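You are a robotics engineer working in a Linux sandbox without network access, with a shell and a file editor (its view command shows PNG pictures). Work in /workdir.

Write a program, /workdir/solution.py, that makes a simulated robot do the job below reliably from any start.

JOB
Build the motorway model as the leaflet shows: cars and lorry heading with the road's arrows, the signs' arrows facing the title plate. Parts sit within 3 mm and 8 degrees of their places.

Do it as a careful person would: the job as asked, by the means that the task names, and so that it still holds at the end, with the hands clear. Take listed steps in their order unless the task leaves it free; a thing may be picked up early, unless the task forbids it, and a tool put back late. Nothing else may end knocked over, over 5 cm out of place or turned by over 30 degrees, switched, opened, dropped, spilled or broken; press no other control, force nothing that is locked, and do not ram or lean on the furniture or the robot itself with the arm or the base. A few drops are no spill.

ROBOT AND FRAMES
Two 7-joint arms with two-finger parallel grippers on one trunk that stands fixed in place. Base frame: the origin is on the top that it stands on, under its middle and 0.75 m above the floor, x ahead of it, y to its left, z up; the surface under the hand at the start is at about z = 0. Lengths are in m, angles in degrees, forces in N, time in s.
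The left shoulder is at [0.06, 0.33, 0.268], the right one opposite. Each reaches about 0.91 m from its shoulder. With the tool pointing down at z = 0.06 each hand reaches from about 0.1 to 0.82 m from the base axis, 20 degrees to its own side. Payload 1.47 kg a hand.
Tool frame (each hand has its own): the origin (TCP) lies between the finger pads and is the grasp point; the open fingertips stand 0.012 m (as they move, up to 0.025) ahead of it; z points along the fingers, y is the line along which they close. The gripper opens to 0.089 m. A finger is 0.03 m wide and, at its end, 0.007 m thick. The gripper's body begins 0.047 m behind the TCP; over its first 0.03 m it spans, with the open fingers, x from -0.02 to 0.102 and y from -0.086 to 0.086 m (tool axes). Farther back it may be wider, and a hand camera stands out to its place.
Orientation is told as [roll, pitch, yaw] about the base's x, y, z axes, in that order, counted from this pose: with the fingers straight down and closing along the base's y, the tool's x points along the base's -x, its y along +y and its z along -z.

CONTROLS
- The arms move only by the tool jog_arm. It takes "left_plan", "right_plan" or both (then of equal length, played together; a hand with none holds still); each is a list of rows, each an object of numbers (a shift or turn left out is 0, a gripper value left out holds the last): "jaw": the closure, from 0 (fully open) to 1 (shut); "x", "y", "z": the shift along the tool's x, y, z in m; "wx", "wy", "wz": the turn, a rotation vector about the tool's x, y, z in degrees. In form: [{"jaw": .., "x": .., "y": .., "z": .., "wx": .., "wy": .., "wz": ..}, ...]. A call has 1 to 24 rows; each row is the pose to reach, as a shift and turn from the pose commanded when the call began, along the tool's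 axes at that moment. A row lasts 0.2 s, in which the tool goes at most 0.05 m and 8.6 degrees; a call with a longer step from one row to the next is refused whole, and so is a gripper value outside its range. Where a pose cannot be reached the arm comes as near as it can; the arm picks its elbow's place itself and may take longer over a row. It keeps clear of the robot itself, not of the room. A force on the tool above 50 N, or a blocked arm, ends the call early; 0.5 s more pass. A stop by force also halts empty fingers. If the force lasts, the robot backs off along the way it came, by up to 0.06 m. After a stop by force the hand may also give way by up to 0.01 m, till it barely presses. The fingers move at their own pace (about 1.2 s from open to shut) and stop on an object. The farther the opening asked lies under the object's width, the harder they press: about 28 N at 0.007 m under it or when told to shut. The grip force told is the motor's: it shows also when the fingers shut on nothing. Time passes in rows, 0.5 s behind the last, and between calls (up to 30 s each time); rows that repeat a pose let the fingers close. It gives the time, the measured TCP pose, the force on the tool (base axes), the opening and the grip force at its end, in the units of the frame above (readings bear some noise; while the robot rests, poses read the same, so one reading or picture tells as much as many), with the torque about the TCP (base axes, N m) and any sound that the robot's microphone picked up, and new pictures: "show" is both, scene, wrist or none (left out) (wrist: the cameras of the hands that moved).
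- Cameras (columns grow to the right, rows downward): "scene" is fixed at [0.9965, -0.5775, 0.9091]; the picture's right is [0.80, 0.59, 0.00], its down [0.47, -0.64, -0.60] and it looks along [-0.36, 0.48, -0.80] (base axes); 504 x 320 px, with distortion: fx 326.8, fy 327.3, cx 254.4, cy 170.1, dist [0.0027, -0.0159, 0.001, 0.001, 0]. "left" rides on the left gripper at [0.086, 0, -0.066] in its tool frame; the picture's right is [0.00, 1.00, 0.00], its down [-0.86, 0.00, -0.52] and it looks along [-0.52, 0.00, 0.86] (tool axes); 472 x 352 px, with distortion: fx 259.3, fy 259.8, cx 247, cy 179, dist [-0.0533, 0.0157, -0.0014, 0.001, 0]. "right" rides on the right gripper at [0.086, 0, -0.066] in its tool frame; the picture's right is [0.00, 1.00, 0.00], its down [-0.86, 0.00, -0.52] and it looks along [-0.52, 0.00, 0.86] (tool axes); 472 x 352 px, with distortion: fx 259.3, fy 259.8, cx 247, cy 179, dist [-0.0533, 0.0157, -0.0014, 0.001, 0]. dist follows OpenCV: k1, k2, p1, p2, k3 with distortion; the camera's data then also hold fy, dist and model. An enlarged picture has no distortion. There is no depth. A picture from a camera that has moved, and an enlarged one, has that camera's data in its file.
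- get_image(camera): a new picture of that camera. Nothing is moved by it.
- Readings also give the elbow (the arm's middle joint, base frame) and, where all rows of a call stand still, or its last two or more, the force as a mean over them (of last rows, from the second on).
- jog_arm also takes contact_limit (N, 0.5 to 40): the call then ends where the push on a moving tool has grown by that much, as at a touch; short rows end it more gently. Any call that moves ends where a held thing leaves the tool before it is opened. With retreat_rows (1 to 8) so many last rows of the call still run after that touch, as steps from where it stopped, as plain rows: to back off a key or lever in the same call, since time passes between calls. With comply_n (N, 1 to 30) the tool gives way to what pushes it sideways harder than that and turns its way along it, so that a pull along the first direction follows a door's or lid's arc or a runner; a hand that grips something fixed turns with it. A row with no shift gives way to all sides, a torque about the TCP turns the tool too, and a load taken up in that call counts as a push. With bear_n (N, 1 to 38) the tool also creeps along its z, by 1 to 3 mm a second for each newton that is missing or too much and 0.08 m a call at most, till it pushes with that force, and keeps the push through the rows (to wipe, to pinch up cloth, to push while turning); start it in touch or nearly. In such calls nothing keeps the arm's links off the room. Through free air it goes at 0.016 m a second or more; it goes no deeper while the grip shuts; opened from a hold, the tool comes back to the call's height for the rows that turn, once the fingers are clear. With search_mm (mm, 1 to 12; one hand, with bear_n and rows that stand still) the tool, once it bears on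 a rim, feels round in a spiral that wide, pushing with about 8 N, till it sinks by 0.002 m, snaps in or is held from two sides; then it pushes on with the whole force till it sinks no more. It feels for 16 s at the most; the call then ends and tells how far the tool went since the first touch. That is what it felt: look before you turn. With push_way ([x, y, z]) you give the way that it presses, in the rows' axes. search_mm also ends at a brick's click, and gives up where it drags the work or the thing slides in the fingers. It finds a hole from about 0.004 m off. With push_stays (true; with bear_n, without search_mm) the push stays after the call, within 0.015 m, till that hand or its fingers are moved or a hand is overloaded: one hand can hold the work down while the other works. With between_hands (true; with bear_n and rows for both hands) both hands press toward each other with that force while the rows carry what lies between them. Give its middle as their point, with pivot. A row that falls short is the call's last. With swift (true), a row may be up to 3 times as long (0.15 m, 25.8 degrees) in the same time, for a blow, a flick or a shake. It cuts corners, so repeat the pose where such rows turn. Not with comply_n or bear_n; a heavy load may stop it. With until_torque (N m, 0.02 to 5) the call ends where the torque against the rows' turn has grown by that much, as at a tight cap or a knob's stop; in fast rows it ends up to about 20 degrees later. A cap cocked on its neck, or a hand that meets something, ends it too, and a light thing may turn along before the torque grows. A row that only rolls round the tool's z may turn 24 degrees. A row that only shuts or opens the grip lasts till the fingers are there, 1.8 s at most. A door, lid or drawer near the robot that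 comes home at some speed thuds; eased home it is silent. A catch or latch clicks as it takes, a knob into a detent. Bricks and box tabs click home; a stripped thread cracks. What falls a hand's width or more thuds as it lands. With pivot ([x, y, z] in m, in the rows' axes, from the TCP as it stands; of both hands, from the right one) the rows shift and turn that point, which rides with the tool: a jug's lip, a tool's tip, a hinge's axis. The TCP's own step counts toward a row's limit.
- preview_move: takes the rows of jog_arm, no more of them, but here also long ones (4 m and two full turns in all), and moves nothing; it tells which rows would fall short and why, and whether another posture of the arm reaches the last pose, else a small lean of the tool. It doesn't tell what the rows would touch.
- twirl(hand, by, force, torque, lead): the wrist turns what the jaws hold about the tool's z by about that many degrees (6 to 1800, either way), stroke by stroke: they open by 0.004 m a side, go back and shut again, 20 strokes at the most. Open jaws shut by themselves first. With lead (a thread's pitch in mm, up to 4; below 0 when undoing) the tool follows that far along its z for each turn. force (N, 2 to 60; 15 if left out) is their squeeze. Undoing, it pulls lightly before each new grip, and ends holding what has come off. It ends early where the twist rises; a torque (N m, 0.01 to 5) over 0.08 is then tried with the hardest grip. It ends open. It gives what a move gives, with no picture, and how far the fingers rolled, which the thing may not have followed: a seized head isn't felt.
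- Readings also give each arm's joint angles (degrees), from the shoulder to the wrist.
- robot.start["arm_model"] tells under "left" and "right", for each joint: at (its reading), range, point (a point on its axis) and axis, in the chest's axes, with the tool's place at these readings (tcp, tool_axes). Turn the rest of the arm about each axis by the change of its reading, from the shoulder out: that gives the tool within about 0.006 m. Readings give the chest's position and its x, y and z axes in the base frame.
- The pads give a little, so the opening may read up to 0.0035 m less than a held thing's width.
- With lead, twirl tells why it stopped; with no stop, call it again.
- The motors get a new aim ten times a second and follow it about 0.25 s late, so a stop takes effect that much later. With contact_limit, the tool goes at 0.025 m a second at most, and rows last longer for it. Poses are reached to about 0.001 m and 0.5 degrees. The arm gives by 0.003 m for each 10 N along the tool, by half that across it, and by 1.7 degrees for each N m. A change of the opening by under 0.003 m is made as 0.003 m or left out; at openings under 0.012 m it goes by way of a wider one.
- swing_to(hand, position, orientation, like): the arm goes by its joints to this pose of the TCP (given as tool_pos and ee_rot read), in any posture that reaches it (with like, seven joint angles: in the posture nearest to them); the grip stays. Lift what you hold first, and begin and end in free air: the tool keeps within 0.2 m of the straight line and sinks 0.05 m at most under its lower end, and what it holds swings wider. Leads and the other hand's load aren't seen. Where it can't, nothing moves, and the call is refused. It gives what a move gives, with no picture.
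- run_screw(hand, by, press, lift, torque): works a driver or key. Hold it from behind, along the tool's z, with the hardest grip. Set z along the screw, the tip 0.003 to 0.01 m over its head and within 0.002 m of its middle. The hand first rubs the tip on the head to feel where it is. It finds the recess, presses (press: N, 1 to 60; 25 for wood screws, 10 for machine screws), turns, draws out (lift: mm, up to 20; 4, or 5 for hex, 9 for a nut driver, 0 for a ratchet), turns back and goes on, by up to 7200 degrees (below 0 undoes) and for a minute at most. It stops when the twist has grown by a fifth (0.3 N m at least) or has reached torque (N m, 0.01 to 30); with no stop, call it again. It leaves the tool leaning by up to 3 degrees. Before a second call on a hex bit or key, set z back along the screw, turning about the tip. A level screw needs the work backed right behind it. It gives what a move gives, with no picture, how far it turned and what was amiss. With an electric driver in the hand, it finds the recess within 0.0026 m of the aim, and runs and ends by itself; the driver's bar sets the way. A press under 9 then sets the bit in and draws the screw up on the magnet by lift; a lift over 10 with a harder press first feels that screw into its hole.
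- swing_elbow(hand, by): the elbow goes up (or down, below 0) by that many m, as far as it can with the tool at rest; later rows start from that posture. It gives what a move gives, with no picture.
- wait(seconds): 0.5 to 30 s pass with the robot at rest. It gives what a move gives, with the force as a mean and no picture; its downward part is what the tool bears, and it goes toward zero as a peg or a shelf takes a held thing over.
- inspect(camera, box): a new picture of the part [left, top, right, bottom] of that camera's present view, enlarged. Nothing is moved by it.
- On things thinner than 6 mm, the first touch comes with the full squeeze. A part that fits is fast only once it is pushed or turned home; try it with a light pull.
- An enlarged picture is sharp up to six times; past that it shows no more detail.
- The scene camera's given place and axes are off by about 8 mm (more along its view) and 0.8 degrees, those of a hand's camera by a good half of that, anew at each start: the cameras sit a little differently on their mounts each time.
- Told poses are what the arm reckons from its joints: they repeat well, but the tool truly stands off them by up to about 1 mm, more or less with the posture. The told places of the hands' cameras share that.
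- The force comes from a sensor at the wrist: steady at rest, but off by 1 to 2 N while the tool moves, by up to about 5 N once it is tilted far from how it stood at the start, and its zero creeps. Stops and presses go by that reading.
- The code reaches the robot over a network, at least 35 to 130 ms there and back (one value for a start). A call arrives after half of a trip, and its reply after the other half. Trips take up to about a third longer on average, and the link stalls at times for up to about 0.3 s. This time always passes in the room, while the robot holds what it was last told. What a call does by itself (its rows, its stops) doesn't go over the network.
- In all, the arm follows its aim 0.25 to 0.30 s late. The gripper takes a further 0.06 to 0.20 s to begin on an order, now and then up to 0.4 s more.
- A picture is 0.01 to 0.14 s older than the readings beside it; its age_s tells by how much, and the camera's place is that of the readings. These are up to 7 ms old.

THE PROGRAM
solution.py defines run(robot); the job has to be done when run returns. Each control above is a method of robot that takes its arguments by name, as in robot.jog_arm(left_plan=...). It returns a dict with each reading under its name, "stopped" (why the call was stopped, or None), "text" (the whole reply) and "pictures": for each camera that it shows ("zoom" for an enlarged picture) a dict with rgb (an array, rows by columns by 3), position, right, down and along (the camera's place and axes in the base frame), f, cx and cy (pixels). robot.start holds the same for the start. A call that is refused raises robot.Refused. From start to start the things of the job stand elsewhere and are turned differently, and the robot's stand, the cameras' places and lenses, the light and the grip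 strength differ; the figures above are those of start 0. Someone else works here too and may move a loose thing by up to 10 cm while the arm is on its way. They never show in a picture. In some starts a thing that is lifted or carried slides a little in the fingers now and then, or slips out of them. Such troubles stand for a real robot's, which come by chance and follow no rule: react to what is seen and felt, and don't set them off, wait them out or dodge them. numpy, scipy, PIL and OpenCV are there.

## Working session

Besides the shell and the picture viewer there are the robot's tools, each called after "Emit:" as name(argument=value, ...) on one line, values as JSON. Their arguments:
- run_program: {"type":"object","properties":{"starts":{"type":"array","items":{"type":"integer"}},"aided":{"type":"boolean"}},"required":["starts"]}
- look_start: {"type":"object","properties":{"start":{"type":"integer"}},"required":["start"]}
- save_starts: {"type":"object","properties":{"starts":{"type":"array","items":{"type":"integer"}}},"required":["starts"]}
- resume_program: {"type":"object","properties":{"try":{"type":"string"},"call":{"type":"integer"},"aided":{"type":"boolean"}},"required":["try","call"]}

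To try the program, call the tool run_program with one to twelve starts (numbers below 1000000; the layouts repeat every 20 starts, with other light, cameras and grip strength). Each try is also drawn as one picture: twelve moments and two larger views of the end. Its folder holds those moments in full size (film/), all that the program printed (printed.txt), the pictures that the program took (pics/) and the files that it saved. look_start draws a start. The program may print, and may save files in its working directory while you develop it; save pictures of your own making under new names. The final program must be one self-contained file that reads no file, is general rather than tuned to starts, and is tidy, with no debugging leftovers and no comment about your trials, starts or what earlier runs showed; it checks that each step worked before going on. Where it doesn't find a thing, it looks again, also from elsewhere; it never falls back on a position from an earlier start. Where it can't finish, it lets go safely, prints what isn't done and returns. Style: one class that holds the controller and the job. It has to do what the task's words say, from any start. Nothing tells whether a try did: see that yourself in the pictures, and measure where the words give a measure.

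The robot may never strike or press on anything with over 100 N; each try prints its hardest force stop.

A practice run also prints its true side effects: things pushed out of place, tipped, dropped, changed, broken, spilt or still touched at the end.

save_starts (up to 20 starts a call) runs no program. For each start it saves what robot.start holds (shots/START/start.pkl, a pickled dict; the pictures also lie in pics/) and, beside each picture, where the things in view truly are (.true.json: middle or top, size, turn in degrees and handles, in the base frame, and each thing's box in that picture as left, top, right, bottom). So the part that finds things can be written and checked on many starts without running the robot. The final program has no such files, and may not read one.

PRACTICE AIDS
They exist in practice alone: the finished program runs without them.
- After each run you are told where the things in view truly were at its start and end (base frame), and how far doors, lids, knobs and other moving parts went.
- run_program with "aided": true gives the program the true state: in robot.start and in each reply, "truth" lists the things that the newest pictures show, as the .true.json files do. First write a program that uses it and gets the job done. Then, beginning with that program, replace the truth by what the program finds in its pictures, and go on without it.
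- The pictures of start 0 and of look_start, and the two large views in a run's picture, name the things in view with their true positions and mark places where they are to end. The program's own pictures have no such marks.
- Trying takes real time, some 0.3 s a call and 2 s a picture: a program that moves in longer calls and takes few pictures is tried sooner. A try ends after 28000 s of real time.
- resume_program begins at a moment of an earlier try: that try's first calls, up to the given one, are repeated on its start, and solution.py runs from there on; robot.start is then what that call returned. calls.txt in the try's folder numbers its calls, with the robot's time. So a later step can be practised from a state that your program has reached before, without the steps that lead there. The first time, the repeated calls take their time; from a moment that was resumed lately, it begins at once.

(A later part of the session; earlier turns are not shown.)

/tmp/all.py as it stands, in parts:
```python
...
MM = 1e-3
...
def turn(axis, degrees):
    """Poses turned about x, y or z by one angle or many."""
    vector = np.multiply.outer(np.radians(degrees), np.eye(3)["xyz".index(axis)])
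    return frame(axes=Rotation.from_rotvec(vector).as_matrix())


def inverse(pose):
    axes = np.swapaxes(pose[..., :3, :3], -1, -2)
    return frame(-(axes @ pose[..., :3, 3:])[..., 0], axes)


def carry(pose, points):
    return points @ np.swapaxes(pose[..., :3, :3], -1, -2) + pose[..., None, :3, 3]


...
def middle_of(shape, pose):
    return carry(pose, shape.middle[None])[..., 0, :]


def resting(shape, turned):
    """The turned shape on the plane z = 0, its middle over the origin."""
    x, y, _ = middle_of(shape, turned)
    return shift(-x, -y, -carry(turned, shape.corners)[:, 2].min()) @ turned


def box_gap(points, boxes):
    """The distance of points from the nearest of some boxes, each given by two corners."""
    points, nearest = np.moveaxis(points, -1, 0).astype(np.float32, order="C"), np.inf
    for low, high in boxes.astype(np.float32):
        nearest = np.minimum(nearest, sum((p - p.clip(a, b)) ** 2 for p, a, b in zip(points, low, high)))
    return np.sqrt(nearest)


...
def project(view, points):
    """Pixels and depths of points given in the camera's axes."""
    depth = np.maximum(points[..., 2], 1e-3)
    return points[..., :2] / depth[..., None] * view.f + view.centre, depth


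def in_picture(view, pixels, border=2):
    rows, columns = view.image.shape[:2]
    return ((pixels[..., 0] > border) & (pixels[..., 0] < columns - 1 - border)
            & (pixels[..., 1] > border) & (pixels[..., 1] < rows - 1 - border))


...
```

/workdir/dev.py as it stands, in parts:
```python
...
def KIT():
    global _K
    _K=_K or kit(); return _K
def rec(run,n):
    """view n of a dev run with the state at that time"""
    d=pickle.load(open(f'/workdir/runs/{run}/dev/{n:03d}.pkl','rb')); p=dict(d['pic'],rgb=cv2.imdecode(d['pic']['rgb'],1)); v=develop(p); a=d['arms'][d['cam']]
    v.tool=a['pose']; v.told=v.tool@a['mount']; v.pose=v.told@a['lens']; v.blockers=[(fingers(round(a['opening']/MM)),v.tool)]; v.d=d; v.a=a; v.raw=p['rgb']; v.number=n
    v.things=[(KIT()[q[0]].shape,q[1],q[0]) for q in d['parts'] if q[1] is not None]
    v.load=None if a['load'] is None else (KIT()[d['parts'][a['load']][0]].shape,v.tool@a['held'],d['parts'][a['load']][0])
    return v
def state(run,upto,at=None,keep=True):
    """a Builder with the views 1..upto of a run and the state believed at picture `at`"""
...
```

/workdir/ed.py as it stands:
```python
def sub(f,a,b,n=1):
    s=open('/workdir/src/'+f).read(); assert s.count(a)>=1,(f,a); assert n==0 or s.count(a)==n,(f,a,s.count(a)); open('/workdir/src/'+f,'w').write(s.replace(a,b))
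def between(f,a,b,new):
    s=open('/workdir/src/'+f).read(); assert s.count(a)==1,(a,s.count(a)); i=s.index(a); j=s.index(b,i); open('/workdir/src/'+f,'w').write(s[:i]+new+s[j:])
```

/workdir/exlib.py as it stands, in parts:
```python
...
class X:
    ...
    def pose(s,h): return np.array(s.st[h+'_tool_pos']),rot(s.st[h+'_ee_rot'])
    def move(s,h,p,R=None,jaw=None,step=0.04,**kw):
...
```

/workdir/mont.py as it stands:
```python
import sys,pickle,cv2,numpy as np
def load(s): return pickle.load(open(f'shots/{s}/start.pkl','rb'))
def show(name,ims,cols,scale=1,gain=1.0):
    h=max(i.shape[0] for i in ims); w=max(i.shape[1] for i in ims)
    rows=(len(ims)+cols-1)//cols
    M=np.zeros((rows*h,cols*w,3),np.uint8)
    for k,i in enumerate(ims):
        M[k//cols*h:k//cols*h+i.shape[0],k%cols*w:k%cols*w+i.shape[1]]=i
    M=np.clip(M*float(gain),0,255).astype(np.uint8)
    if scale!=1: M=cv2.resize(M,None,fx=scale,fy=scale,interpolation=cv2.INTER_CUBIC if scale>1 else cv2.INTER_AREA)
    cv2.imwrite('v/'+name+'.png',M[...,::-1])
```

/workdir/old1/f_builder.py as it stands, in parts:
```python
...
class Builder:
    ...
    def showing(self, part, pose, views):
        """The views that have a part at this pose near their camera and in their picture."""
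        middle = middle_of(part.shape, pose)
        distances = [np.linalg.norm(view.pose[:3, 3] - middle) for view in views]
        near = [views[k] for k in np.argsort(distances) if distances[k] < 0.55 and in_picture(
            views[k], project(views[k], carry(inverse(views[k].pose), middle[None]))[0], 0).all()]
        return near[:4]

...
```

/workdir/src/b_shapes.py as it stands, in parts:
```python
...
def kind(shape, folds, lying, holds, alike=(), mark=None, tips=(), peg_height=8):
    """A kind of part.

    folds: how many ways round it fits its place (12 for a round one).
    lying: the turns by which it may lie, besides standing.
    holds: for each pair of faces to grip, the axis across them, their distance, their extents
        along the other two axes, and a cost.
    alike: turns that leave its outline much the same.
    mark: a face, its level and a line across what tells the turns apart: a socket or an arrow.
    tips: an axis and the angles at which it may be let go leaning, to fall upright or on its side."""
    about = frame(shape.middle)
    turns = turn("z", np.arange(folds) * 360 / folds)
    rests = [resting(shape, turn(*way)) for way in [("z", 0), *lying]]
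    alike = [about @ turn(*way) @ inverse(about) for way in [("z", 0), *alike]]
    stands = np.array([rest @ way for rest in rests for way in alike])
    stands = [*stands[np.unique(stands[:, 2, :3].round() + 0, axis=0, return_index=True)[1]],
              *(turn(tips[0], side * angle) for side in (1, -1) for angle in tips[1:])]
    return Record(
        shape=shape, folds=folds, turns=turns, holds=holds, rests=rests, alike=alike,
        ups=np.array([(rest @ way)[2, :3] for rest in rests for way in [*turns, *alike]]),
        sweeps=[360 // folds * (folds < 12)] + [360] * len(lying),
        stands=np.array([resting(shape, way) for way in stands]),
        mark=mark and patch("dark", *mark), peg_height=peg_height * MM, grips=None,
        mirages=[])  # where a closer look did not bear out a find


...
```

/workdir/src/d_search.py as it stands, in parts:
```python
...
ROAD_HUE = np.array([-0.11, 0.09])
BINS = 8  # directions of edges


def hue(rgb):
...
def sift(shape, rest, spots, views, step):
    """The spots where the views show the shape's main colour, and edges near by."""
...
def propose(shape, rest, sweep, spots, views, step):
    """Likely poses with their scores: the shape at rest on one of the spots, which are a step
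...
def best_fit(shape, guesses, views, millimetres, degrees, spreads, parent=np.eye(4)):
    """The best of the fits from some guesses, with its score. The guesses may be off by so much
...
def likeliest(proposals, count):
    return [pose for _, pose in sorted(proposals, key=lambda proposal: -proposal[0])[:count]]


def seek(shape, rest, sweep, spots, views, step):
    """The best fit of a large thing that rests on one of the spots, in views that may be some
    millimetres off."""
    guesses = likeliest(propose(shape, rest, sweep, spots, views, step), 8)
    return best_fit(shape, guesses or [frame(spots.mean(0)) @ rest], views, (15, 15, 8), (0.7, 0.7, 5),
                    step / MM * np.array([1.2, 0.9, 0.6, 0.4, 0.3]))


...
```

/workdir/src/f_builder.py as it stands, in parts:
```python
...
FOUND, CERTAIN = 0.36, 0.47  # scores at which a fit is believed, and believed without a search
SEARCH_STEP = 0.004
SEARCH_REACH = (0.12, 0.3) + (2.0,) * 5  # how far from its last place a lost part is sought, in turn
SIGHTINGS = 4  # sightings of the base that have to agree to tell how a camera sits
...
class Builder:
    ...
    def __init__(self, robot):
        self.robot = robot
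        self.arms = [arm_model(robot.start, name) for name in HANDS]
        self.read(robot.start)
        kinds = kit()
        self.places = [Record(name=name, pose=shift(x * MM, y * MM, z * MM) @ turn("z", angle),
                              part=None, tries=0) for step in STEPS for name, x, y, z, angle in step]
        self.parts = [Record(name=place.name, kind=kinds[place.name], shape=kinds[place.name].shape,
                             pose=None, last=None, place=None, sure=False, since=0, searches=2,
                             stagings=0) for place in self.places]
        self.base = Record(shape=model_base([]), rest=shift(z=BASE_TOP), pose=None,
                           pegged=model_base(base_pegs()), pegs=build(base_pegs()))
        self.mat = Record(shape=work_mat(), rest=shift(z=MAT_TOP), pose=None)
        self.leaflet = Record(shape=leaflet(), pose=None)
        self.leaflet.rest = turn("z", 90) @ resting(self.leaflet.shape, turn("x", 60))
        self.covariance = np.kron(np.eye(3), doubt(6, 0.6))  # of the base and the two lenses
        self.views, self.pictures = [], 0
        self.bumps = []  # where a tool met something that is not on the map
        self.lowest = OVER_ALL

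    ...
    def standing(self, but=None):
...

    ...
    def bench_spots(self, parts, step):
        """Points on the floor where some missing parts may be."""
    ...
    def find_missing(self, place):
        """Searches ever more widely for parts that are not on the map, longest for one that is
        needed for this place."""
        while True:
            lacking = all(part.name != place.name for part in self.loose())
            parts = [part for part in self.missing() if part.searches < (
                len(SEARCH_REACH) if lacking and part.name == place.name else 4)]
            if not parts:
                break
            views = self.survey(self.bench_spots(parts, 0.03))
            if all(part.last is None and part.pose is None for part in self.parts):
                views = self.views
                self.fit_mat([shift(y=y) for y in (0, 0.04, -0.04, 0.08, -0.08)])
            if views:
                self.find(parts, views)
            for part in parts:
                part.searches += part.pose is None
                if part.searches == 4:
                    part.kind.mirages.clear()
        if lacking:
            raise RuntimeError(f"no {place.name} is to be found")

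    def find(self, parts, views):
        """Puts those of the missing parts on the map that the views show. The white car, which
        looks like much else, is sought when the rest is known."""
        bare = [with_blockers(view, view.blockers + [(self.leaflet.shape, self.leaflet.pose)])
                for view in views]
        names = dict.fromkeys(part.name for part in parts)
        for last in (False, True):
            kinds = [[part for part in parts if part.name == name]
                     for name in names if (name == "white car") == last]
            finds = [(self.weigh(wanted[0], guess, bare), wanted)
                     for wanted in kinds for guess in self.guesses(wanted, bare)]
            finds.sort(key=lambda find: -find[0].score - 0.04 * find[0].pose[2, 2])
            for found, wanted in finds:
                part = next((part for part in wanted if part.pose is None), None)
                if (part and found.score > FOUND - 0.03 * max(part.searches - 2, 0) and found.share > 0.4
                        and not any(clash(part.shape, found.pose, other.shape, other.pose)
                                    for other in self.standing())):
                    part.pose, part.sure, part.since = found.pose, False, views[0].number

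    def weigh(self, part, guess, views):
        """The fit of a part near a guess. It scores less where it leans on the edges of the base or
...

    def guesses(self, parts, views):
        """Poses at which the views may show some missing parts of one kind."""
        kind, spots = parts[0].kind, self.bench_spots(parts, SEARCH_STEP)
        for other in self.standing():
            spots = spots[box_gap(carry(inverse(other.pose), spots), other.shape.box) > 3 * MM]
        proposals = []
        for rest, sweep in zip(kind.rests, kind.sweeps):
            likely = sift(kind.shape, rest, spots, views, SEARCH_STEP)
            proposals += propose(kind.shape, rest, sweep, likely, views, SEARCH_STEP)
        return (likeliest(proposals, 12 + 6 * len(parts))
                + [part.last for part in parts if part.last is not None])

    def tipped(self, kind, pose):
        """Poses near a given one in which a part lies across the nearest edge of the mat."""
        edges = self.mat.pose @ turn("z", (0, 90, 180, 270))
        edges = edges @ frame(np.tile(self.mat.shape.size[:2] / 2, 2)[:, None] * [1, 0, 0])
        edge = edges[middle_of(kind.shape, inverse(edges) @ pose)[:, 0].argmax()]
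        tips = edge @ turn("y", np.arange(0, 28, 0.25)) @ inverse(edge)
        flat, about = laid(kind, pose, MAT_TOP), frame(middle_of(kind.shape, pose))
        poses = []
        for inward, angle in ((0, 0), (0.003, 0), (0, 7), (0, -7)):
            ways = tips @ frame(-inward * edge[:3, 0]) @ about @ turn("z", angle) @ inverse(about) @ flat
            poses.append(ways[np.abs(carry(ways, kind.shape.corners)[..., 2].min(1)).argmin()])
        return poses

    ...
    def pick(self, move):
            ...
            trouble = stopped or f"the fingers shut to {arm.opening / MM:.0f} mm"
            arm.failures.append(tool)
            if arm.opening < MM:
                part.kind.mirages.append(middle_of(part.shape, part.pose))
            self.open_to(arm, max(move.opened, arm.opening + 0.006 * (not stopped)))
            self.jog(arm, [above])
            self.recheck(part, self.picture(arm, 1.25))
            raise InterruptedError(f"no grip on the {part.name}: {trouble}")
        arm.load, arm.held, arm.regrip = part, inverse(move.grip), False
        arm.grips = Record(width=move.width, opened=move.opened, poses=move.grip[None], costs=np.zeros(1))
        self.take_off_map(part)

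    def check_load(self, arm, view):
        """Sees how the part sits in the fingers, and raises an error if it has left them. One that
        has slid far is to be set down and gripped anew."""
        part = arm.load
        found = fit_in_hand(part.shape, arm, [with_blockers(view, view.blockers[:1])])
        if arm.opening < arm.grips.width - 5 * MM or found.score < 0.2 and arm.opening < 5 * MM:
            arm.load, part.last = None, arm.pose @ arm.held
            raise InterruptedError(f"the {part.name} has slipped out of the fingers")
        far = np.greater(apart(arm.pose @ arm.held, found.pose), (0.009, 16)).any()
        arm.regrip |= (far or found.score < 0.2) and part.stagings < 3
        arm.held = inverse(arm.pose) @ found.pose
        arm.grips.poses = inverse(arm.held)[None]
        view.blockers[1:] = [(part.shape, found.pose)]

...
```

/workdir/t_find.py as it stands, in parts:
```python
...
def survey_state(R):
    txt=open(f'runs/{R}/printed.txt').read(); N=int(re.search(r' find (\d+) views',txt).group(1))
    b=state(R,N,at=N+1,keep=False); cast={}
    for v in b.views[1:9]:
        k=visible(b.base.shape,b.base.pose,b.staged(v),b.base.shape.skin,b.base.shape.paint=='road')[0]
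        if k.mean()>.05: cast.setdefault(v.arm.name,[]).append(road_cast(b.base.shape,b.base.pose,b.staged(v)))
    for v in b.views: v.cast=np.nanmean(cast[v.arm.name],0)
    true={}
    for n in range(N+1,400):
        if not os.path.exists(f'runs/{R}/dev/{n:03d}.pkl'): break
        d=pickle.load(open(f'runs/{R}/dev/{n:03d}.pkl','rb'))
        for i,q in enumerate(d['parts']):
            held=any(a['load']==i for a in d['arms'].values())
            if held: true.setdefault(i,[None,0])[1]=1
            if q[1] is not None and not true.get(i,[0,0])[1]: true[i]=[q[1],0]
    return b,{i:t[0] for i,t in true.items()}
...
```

View /workdir/v/a.png

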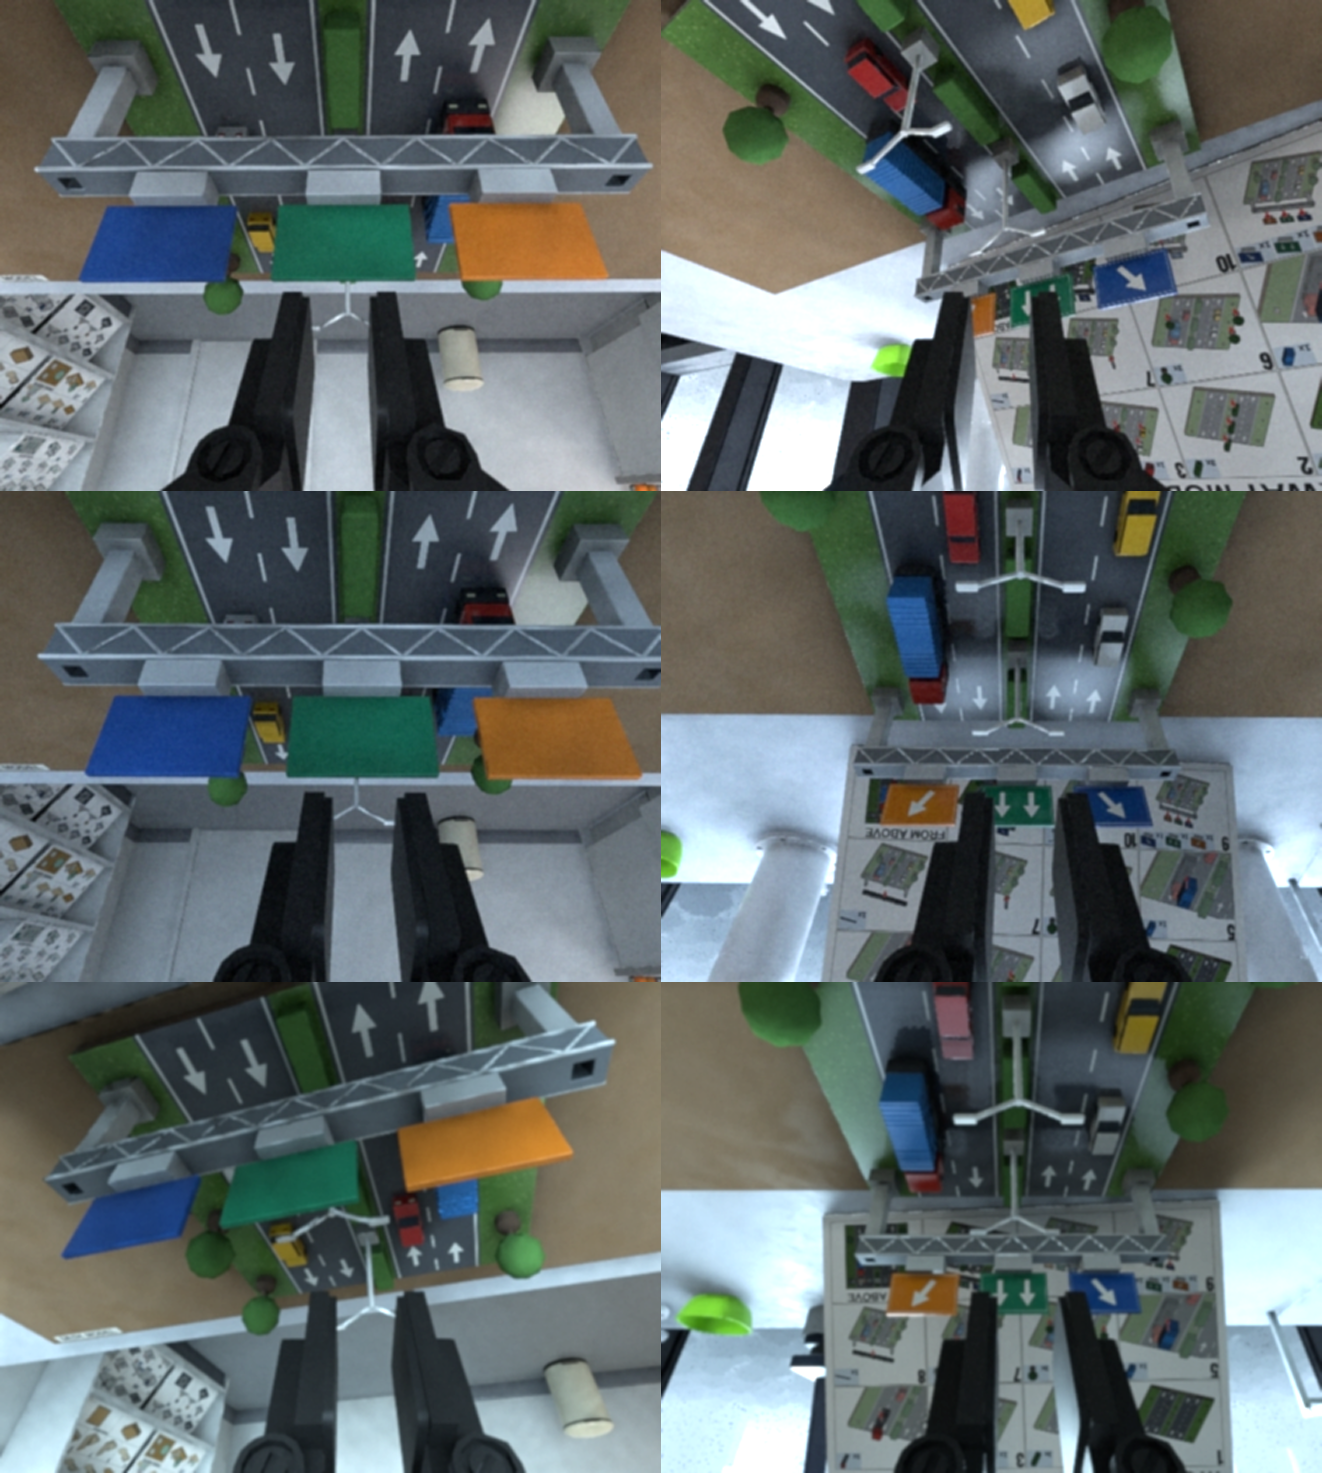

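View /workdir/runs/017_start66/film.png

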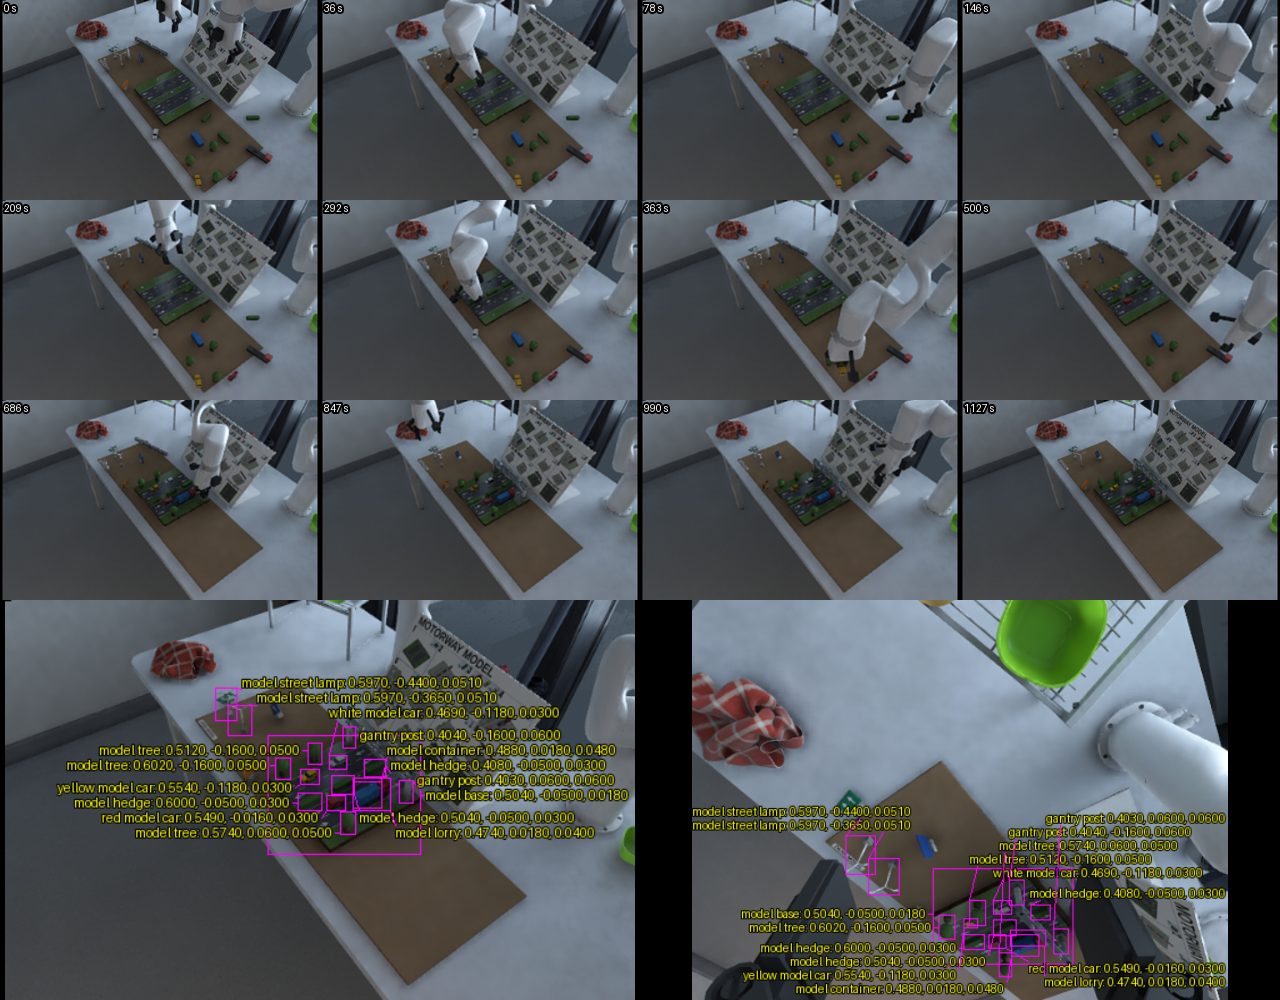

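```bash
cd /workdir; cat > e2.py <<'E'
from dev import *
run='017_start66'; c=np.array([.49,-.35,.015]); ims=[]
for n in range(90,130):
    v=rec(run,n); u,d=project(v,carry(inverse(v.pose),c[None])); u=u[0]
    if in_picture(v,u,30) and v.f/d[0]>800 and len(ims)<12:
        r=int(.05*v.f/d[0]); im=cv2.getRectSubPix(np.clip(v.raw*1.6,0,255).astype(np.uint8),(2*r,2*r),tuple(u)); im=cv2.resize(im,(320,320),interpolation=cv2.INTER_CUBIC)
        cv2.putText(im,str(n)+' %s'%(np.round((v.pose[:3,3]-c)*100)),(3,15),0,.5,(255,255,0)); ims.append(im)
show('a',ims,4)
E
python3 e2.py
```

```text
(no output)
```

View /workdir/v/a.png

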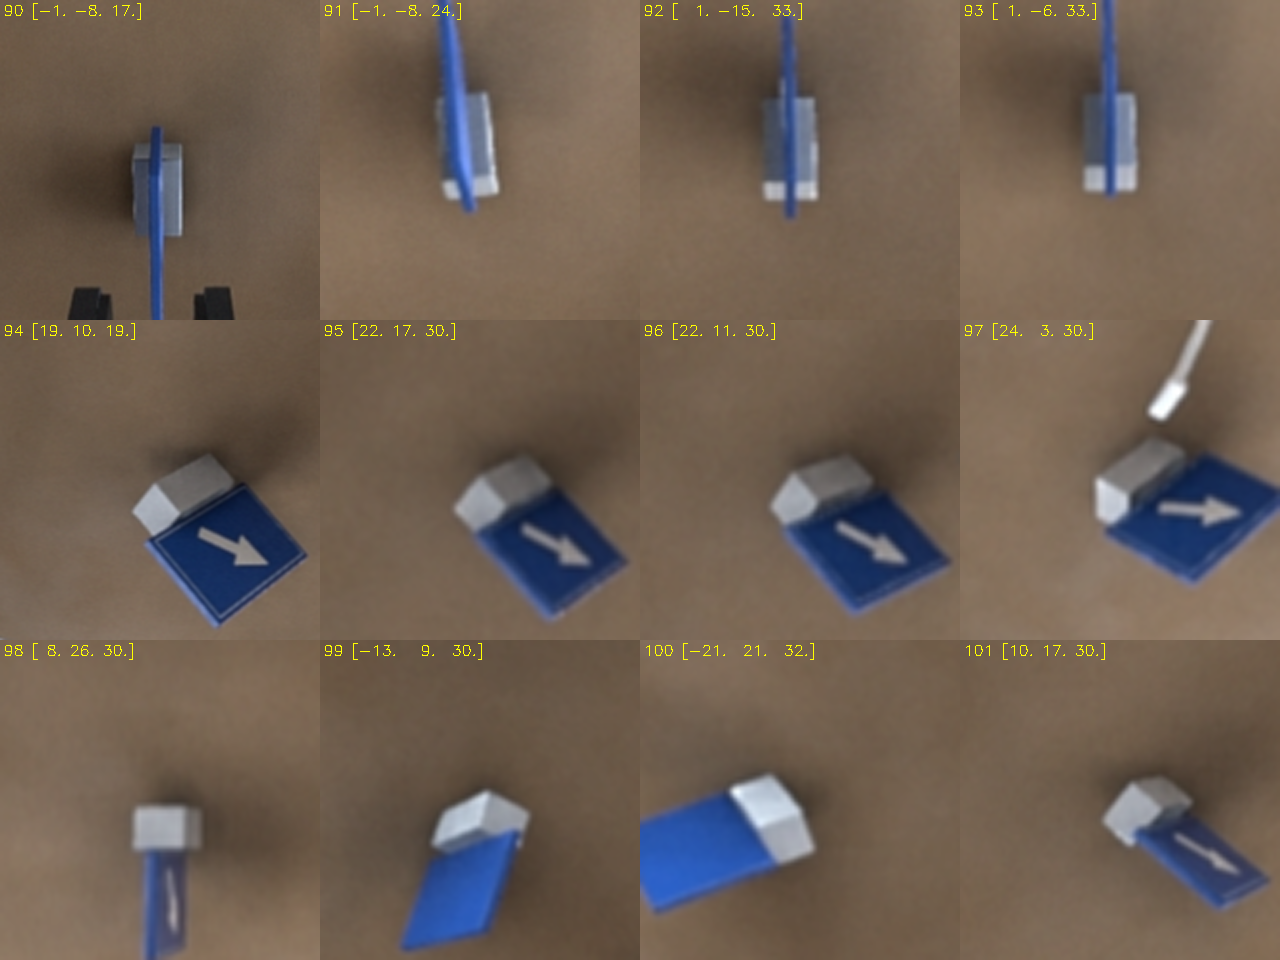

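```bash
cd /workdir; grep -n -B3 -A14 "has slipped out" runs/017_start{47,52,54}/printed.txt runs/017_start66/printed.txt | grep -v "base sup\|^--$" | sed 's/runs\/017_//; s/printed.txt//' | cut -c1-175 | head -90; grep -h "left the tool" runs/0*/dev_calls.txt | grep -v TEXT | cut -c1-210
```

```text
start66/-31- recheck p26 0.80 (-0.6 0.4 -0.5 | -0.0 0.0 0.2)
start66/-32-  #95 swing_to {} z 137.8 F [-0.4, 0.1, 0.4] stop: stopped (left hand): the held thing left the tool; the commanded pose is now the measured one
start66/-33- load w0.0 0.04 0.06 0.06 (0.0 0.0 0.0 | 0.0 0.0 0.0) dz 0.0
start66/:34:Setback: the hedge has slipped out of the fingers
start66/-35--- call 97 real 527
start66/-36-  refused swing_to it found no way there; nothing moved
start66/-37-Setback: the right arm did not get there: it found no way there; nothing moved
start66/-38- find 2 views 2s: hedge 425,-16,101/0
start66/-39-  ways 0.79/up1/m0.00 0.78/up0/m0.00 0.78/up0/m0.00 0.79/up-1/m-1.00 [28, 29]
start66/-40- recheck p30 0.77 (1.1 0.3 0.0 | -0.0 -0.0 0.2)
start66/-41-  ways 0.77/up1/m0.00 0.76/up0/m-1.00 0.77/up0/m0.00 0.77/up-1/m-1.00 [30, 28, 29]
start66/-42- recheck p31 0.69 (-1.7 -0.3 0.0 | 0.0 0.0 0.1)
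start66/-43-  ways 0.75/up1/m0.00 0.75/up0/m-1.00 0.75/up0/m-1.00 0.75/up-1/m-1.00 [30, 31, 28, 29]
start66/-44- ident hedge 2 looks (425.7 -15.9 22.6 | 0.0 0.0 101.3)
start66/-45-t214 p32 plan hedge right cost 1.0 w16 tilt 0>0  0.2s
start66/-46- recheck p32 0.85 (-0.2 0.1 -0.5 | -0.0 -0.0 -0.1)
start66/-47- load w16.0 0.59 0.59 (-0.3 -0.0 0.0 | -0.3 -0.1 0.1) dz 0.0
start66/-112- recheck p50 0.53 (-0.0 -0.1 -0.1 | -1.0 -0.1 -0.1)
start66/-113-  #229 jog_arm {} z 60.2 F [-0.8, 0.1, 0.7] stop: stopped in row 9 (left hand): the held thing left the tool; the commanded pose is now the measured one
start66/-114- load w0.0 0.03 0.04 0.06 (0.0 0.0 0.0 | 0.0 0.0 0.0) dz 0.0
start66/:115:Setback: the red car has slipped out of the fingers
start66/-116--- call 231 real 959
start66/-117- find 2 views 1s: red car 441,144,-18/90
start66/-118-  ways 0.42/up0/m0.00 0.19/up0/m0.00 0.16/up0/m0.00 0.17/up0/m0.00 [53, 52]
start66/-119- ident red car 0 looks (432.6 143.5 15.0 | -154.3 -90.0 -20.8)
start66/-120-t422 p54 plan red car left cost 11.6 w44 tilt 30>27 STAGE (402.0 145.5 10.0 | 0.0 -32.0 -90.0) 1.2s
start66/-121- recheck p54 0.52 (-0.0 0.6 0.5 | 0.8 -0.0 0.0)
start66/-122- load w44.1 0.58 0.58 (0.1 0.1 -0.1 | 0.1 -1.2 0.0) dz 0.0
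start66/-123-  #253 jog_arm {'contact_limit': 5} z 37.7 F [-1.3, 0.0, 0.8] stop: stopped in row 11 (left hand): the force on the tool changed by as much as was asked; the comm
start66/-124- lowered 0.1 [ 0.1 -0.1]
start66/-125- let go [ 0.1 -0.1  0.1]
start66/-126- find 1 views 1s: red car 401,143,-89/0
start66/-127- recheck p56 0.22 (6.2 -0.0 -0.0 | -0.1 -0.0 0.3)
start66/-128--- call 257 real 1032
start66/-129-  ways 0.70/up1/m0.00 0.38/up1/m0.00 0.65/up-1/m0.00 0.65/up-1/m0.00 [56]
start66/-191- recheck p73 0.61 (0.2 -0.1 1.2 | -0.3 0.6 -4.3)
start66/-192-  #361 swing_to {} z 162.6 F [-0.1, 0.3, 0.1] stop: stopped (left hand): the held thing left the tool; the commanded pose is now the measured one
start66/-193- load w0.0 0.05 0.04 0.16 (0.0 0.0 0.0 | 0.0 0.0 0.0) dz 0.0
start66/:194:Setback: the tree has slipped out of the fingers
start66/-195--- call 363 real 1320
start66/-196- find 2 views 2s: tree 591,7,-54/77
start66/-197- ident tree 0 looks (575.3 30.4 31.4 | 0.0 78.0 -54.7)
start66/-198-t626 p77 plan tree right cost 5.7 w34 tilt 32>45  0.3s
start66/-199- recheck p77 0.65 (-0.3 -0.3 -1.5 | -2.0 0.0 0.4)
start66/-200- load w32.3 0.51 0.50 (0.4 -0.3 0.0 | 0.2 0.6 0.0) dz 0.0
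start66/-202-  #386 jog_arm {'contact_limit': 5} z 77.7 F [0.4, 0.7, 3.9] stop: stopped in row 17 (right hand): the force on the tool changed by as much as was asked; the comm
start66/-203- lowered 0.1 [0.1 0.1]
start66/-204- let go [0.1 0.1 0.1]
start66/-206- sits tree True home 0.48 (0.1 0.0 0.0 | 0.0 0.1 -0.4) other 0.48 (0.2 0.5 -0.2 | 0.1 -1.0 178.6)
start66/-207--- call 390 real 1402
start66/-208- ident post 0 looks (535.2 -402.4 6.0 | -0.0 -0.0 20.0)
start66/-247- recheck p90 0.66 (-0.2 -0.1 -0.8 | 0.0 -0.0 -0.3)
start66/-248-  #455 jog_arm {} z 180.4 F [0.3, -0.4, 0.3] stop: stopped in row 6 (right hand): the held thing left the tool; the commanded pose is now the measured one
start66/-249- load w0.0 0.06 0.06 0.06 (0.0 0.0 0.0 | 0.0 0.0 0.0) dz 0.0
start66/:250:Setback: the blue sign has slipped out of the fingers
start66/-251--- call 457 real 1597
start66/-252- find 2 views 1s: blue sign 493,-355,-90/0
start66/-253-  ways 0.37/up1/m0.00 0.36/up1/m0.00 [93, 92]
start66/-254- find 1 views 1s: blue sign -
start66/-255- recheck p94 0.04 -
start66/-256-Setback: the blue sign is not to be seen where it was
start66/-257--- call 467 real 1618
start66/-258- find 2 views 1s: blue sign -
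start66/-259- find 6 views 1s: blue sign -
start66/-260- find 17 views 3s: blue sign -
start66/-261- find 18 views 2s: blue sign -
start66/-262- find 16 views 2s: blue sign -
start66/-263- find 16 views 3s: blue sign -
start66/-264- find 15 views 2s: blue sign -
135 t181.8 r405+2.4 swing_to right {'hand': 'right', 'position': [0.491, -0.808, 0.543], 'orientation': [0.002, 39.995, 132.015], 'like': [-48.0, 10.0, 0.0, 70.0, 0.0, 60.0, 0.0]} -> [0.2473, -0.5352, 0.0537] [
620 t883.4 r2095+5.2 swing_to right {'hand': 'right', 'position': [0.479, -0.103, 0.165], 'orientation': [-0.038, 14.975, -150.019], 'like': [28.309, -2.837, 0.0, 136.391, 0.884, 31.487, -2.34]} -> [0.4791, -0.
134 t251.5 r766+3.4 swing_to right {'hand': 'right', 'position': [0.592, -0.3, 0.196], 'orientation': [0.0, -15.0, 179.924], 'like': [2.922, 26.158, -0.027, 85.369, 0.783, 83.455, 2.782]} -> [0.4437, -0.076, 0.
175 t325.2 r933+4.3 jog_arm right {'rows': 3, 'last': {'x': -0.0111, 'y': -0.0006, 'z': 0.0475, 'wx': 0.097, 'wy': 0.2513, 'wz': 0.2293}} -> [0.2128, -0.7675, 0.1306] [4.5, 13.1, -24.5] F [1.0, 0.3, 2.9] M [0.0
192 t393.0 r1123+4.6 swing_to right {'hand': 'right', 'position': [0.212, -0.762, 0.127], 'orientation': [-0.057, 14.851, -24.437], 'like': [-11.74, 23.463, -59.169, 116.954, 10.593, 61.596, 127.937]} -> [0.187
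197 t419.1 r1193+3.0 swing_to right {'hand': 'right', 'position': [0.206, -0.793, 0.188], 'orientation': [17.189, 5.193, 103.362], 'like': [39.404, -25.913, -95.915, 117.7, -47.561, 69.323, 42.152]} -> [0.2058,
204 t437.0 r1243+7.9 swing_to right {'hand': 'right', 'position': [0.191, -0.833, 0.215], 'orientation': [19.59, 2.211, 101.314], 'like': [48.913, -36.35, -99.331, 103.319, -54.218, 84.771, 41.689]} -> [0.1943,
257 t439.9 r1141+3.3 jog_arm left {'rows': 5, 'last': {'x': -0.0001, 'y': 0.0003, 'z': -0.1039, 'wx': 0.2121, 'wy': -0.3072, 'wz': 0.0779}} -> [0.6659, 0.1754, 0.14] [0.1, -0.2, -86.1] F [0.6, 0.2, -0.1] M [-0.
288 t512.1 r1182+2.1 jog_arm left {'rows': 5, 'last': {'x': 0.0005, 'y': -0.0001, 'z': -0.1039, 'wx': 0.2421, 'wy': 0.0069, 'wz': 0.1246}} -> [0.6205, 0.3397, 0.1454] [-0.3, 0.3, -167.4] F [-0.5, 0.4, -0.1] M [
130 t246.4 r1793+2.0 swing_to right {'hand': 'right', 'position': [0.605, -0.3, 0.139], 'orientation': [0.0, -0.0, 179.849], 'like': [3.104, 19.545, 0.001, 106.756, 0.0, 53.704, 3.285]} -> [0.4541, -0.106, 0.14
95 t186.7 r522+3.1 swing_to left {'hand': 'left', 'position': [0.4, -0.05, 0.138], 'orientation': [-0.003, 0.007, -0.092], 'like': [48.191, 13.401, -0.001, 115.791, 0.007, 50.804, -131.921]} -> [0.4044, -0.0409
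229 t412.4 r947+5.2 jog_arm left {'rows': 9, 'last': {'x': 0.1323, 'y': 0.0002, 'z': 0.1419, 'wx': -0.0685, 'wy': -0.0347, 'wz': 0.077}} -> [0.4115, 0.1496, 0.0602] [0.1, -43.2, -180.0] F [-0.8, 0.1, 0.7] M [0.
361 t616.6 r1308+3.0 swing_to left {'hand': 'left', 'position': [0.573, 0.06, 0.163], 'orientation': [-0.0, 0.0, 150.141], 'like': [27.767, 24.291, 0.0, 95.697, -0.004, 60.005, -2.103]} -> [0.5734, 0.06, 0.1626
455 t768.1 r1592+3.1 jog_arm right {'rows': 8, 'last': {'x': -0.0003, 'y': -0.0003, 'z': -0.159, 'wx': 0.377, 'wy': 0.1572, 'wz': 0.0944}} -> [0.4907, -0.3431, 0.1804] [-0.5, 0.2, 83.6] F [0.3, -0.4, 0.3] M [0.
```

```bash
cd /workdir; cp -r src src_017; python3 - <<'E'
from ed import *
B='b_shapes.py'; F='f_builder.py'
sub(B,'''    return Record(
        shape=shape, folds=folds, turns=turns, holds=holds, rests=rests, alike=alike,
''','''    tumbles = [resting(shape, turn("y", tilt) @ turn("z", spin)) for tilt in range(22, 180, 22)
               for spin in np.arange(0, 359 / folds, 24 / np.sin(np.radians(tilt)))]
    return Record(
        shape=shape, folds=folds, turns=turns, holds=holds, rests=rests, tumbles=tumbles, alike=alike,
''')
sub(F,'''                             pose=None, last=None, place=None, sure=False, since=0, searches=2,
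                             stagings=0) for place in self.places]''','''                             pose=None, last=None, place=None, sure=False, fallen=False, since=0,
                             searches=2, stagings=0) for place in self.places]''')
between(F,'''    def guesses(self, parts, views):''','''    def tipped(''','''    def candidates(self, parts, views):
        """Fits for some missing parts of one kind. One that has fallen may lean any way."""
        part, spots = parts[0], self.bench_spots(parts, SEARCH_STEP)
        kind, free = part.kind, np.ones(len(spots), bool)
        for other in self.standing():
            free &= box_gap(carry(inverse(other.pose), spots), other.shape.box) > 3 * MM
        guesses = likely_poses(kind.shape, zip(kind.rests, kind.sweeps), spots[free], views, 12 + 6 * len(parts))
        guesses += [other.last for other in parts if other.last is not None]
        finds = [self.weigh(part, guess, views) for guess in guesses]
        if any(other.fallen for other in parts) and all(found.score < CERTAIN + 0.1 for found in finds):
            for guess in likely_poses(kind.shape, product(kind.tumbles, [360]), spots, views, 24):
                rough = best_fit(kind.shape, [guess], showing(kind.shape, guess, views), 6, 12, (5, 4, 3, 2))
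                finds.append(self.weigh(part, rough.pose, views))
                finds[-1].score -= 0.06
        return finds

''')
sub(F,'''            finds = [(self.weigh(wanted[0], guess, bare), wanted)
                     for wanted in kinds for guess in self.guesses(wanted, bare)]
''','''            finds = [(found, wanted) for wanted in kinds for found in self.candidates(wanted, bare)]
''')
sub('d_search.py','''def seek(shape,''','''def likely_poses(shape, rests, spots, views, count):
    """The likeliest poses of a part on some spots; each of its rests comes with a sweep."""
    return likeliest([proposal for rest, sweep in rests for proposal in propose(
        shape, rest, sweep, sift(shape, rest, spots, views, SEARCH_STEP), views, SEARCH_STEP)], count)


def seek(shape,''')
sub(F,'SEARCH_STEP = 0.004\n','')
sub('d_search.py','BINS = 8  # directions of edges\n','BINS = 8  # directions of edges\nSEARCH_STEP = 0.004  # between the spots at which a part is sought\n')
sub(F,'''            arm.load, part.last = None, arm.pose @ arm.held
''','''            arm.load, part.last, part.fallen = None, arm.pose @ arm.held, True
''')
sub(F,'''        arm.load, arm.held, arm.regrip = part, inverse(move.grip), False
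''','''        arm.load, arm.held, arm.regrip, part.fallen = part, inverse(move.grip), False, False
''')
sub(F,'''                part.searches += part.pose is None
''','''                part.searches += part.pose is None
                part.fallen |= part.searches >= (2 if part.last is not None else 4)
''')
E
cat > t_tum.py <<'E'
from dev import *
run='017_start66'; b=state(run,101,95); d=rec(run,91).d
p=[q for q in b.parts if q.name=='blue sign'][0]; a=d['arms']['right']; p.last=a['pose']@a['held']; p.fallen=True; p.searches=0
print(len(p.kind.tumbles),{n:len(k.tumbles) for n,k in KIT().items()})
V={v.number:v for v in b.views}
for ns in ([92,93],[94],[91],[95,96],[97,98,99],[93],[98],[99],[100,101]):
    t=time.time(); F=b.candidates([p],[V[n] for n in ns]); F.sort(key=lambda f:-f.score)
    print(ns,'%.0fs'%(time.time()-t))
    for f in F[:3]: print('    %.2f share %.1f'%(f.score,f.share),middle_of(p.shape,f.pose)*1e3,'up',f.pose[2,:3],'low %.1f'%(carry(f.pose,p.shape.corners)[:,2].min()*1e3))
E
OMP_NUM_THREADS=1 python3 t_tum.py
```

```text
82 {'hedge': 43, 'lorry': 82, 'container': 43, 'tree': 11, 'post': 23, 'beam': 43, 'lamp': 43, 'white car': 82, 'yellow car': 82, 'red car': 82, 'blue sign': 82, 'green sign': 82, 'orange sign': 82}
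[92, 93] 4s
    0.51 share 1.8 [ 493.355 -368.525   32.07 ] up [0.747 0.024 0.664] low 7.0
    0.51 share 1.9 [ 493.563 -368.453   31.812] up [-0.747 -0.002  0.665] low 6.8
    0.50 share 1.9 [ 493.572 -368.926   33.061] up [-0.756 -0.003  0.655] low 7.9
[94] 3s
    0.64 share 1.0 [ 492.67  -368.713   31.408] up [-0.738  0.007  0.675] low 6.4
    0.64 share 1.0 [ 492.99  -368.511   31.706] up [-0.738  0.006  0.675] low 6.8
    0.64 share 1.0 [ 492.519 -368.808   31.267] up [ 0.737 -0.007  0.675] low 6.3
[91] 2s
    0.48 share 0.8 [ 493.192 -368.7     31.688] up [0.748 0.001 0.664] low 6.6
    0.47 share 0.8 [ 493.222 -368.573   31.326] up [-0.748 -0.001  0.664] low 6.3
    0.47 share 0.8 [ 493.176 -368.773   31.926] up [-0.747 -0.001  0.665] low 6.9
[95, 96] 6s
    0.52 share 1.9 [ 491.853 -368.551   30.435] up [-0.745  0.007  0.667] low 5.4
    0.52 share 1.9 [ 491.697 -368.672   30.219] up [ 0.744 -0.008  0.668] low 5.2
    0.51 share 1.9 [ 491.532 -368.795   30.002] up [-0.744  0.008  0.669] low 5.0
[97, 98, 99] 5s
    0.54 share 2.9 [ 493.043 -367.974   32.071] up [-0.737  0.016  0.675] low 7.0
    0.54 share 2.9 [ 493.043 -367.974   32.076] up [-0.738  0.017  0.675] low 7.0
    0.54 share 2.9 [ 493.042 -367.973   32.077] up [-0.737  0.017  0.675] low 7.0
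[93] 2s
    0.53 share 0.9 [ 493.361 -368.336   31.864] up [0.738 0.023 0.674] low 6.8
    0.53 share 1.0 [ 493.345 -368.228   31.164] up [-0.738 -0.024  0.675] low 6.1
    0.48 share 0.9 [ 493.549 -370.311   35.434] up [ 0.854 -0.001  0.521] low 9.1
[98] 2s
    0.60 share 1.0 [ 488.6   -370.238   29.455] up [-0.722 -0.126  0.68 ] low 3.8
    0.57 share 1.0 [ 488.602 -370.24    29.383] up [0.722 0.125 0.681] low 3.7
    0.57 share 1.0 [ 492.468 -369.956   29.836] up [-0.739  0.006  0.673] low 4.9
[99] 2s
    0.53 share 0.9 [ 493.581 -368.566   31.029] up [-0.743  0.015  0.67 ] low 6.0
    0.53 share 0.9 [ 493.676 -368.611   30.823] up [ 0.741 -0.016  0.672] low 5.8
    0.53 share 0.9 [ 494.373 -369.165   29.293] up [-0.738  0.014  0.674] low 4.3
[100, 101] 5s
    0.54 share 2.0 [ 493.183 -367.857   32.124] up [0.74  0.001 0.673] low 7.2
    0.54 share 2.0 [ 493.156 -368.033   31.904] up [-0.74   0.005  0.672] low 6.9
    0.54 share 2.0 [ 493.153 -368.047   31.888] up [-0.74   0.005  0.672] low 6.9
```

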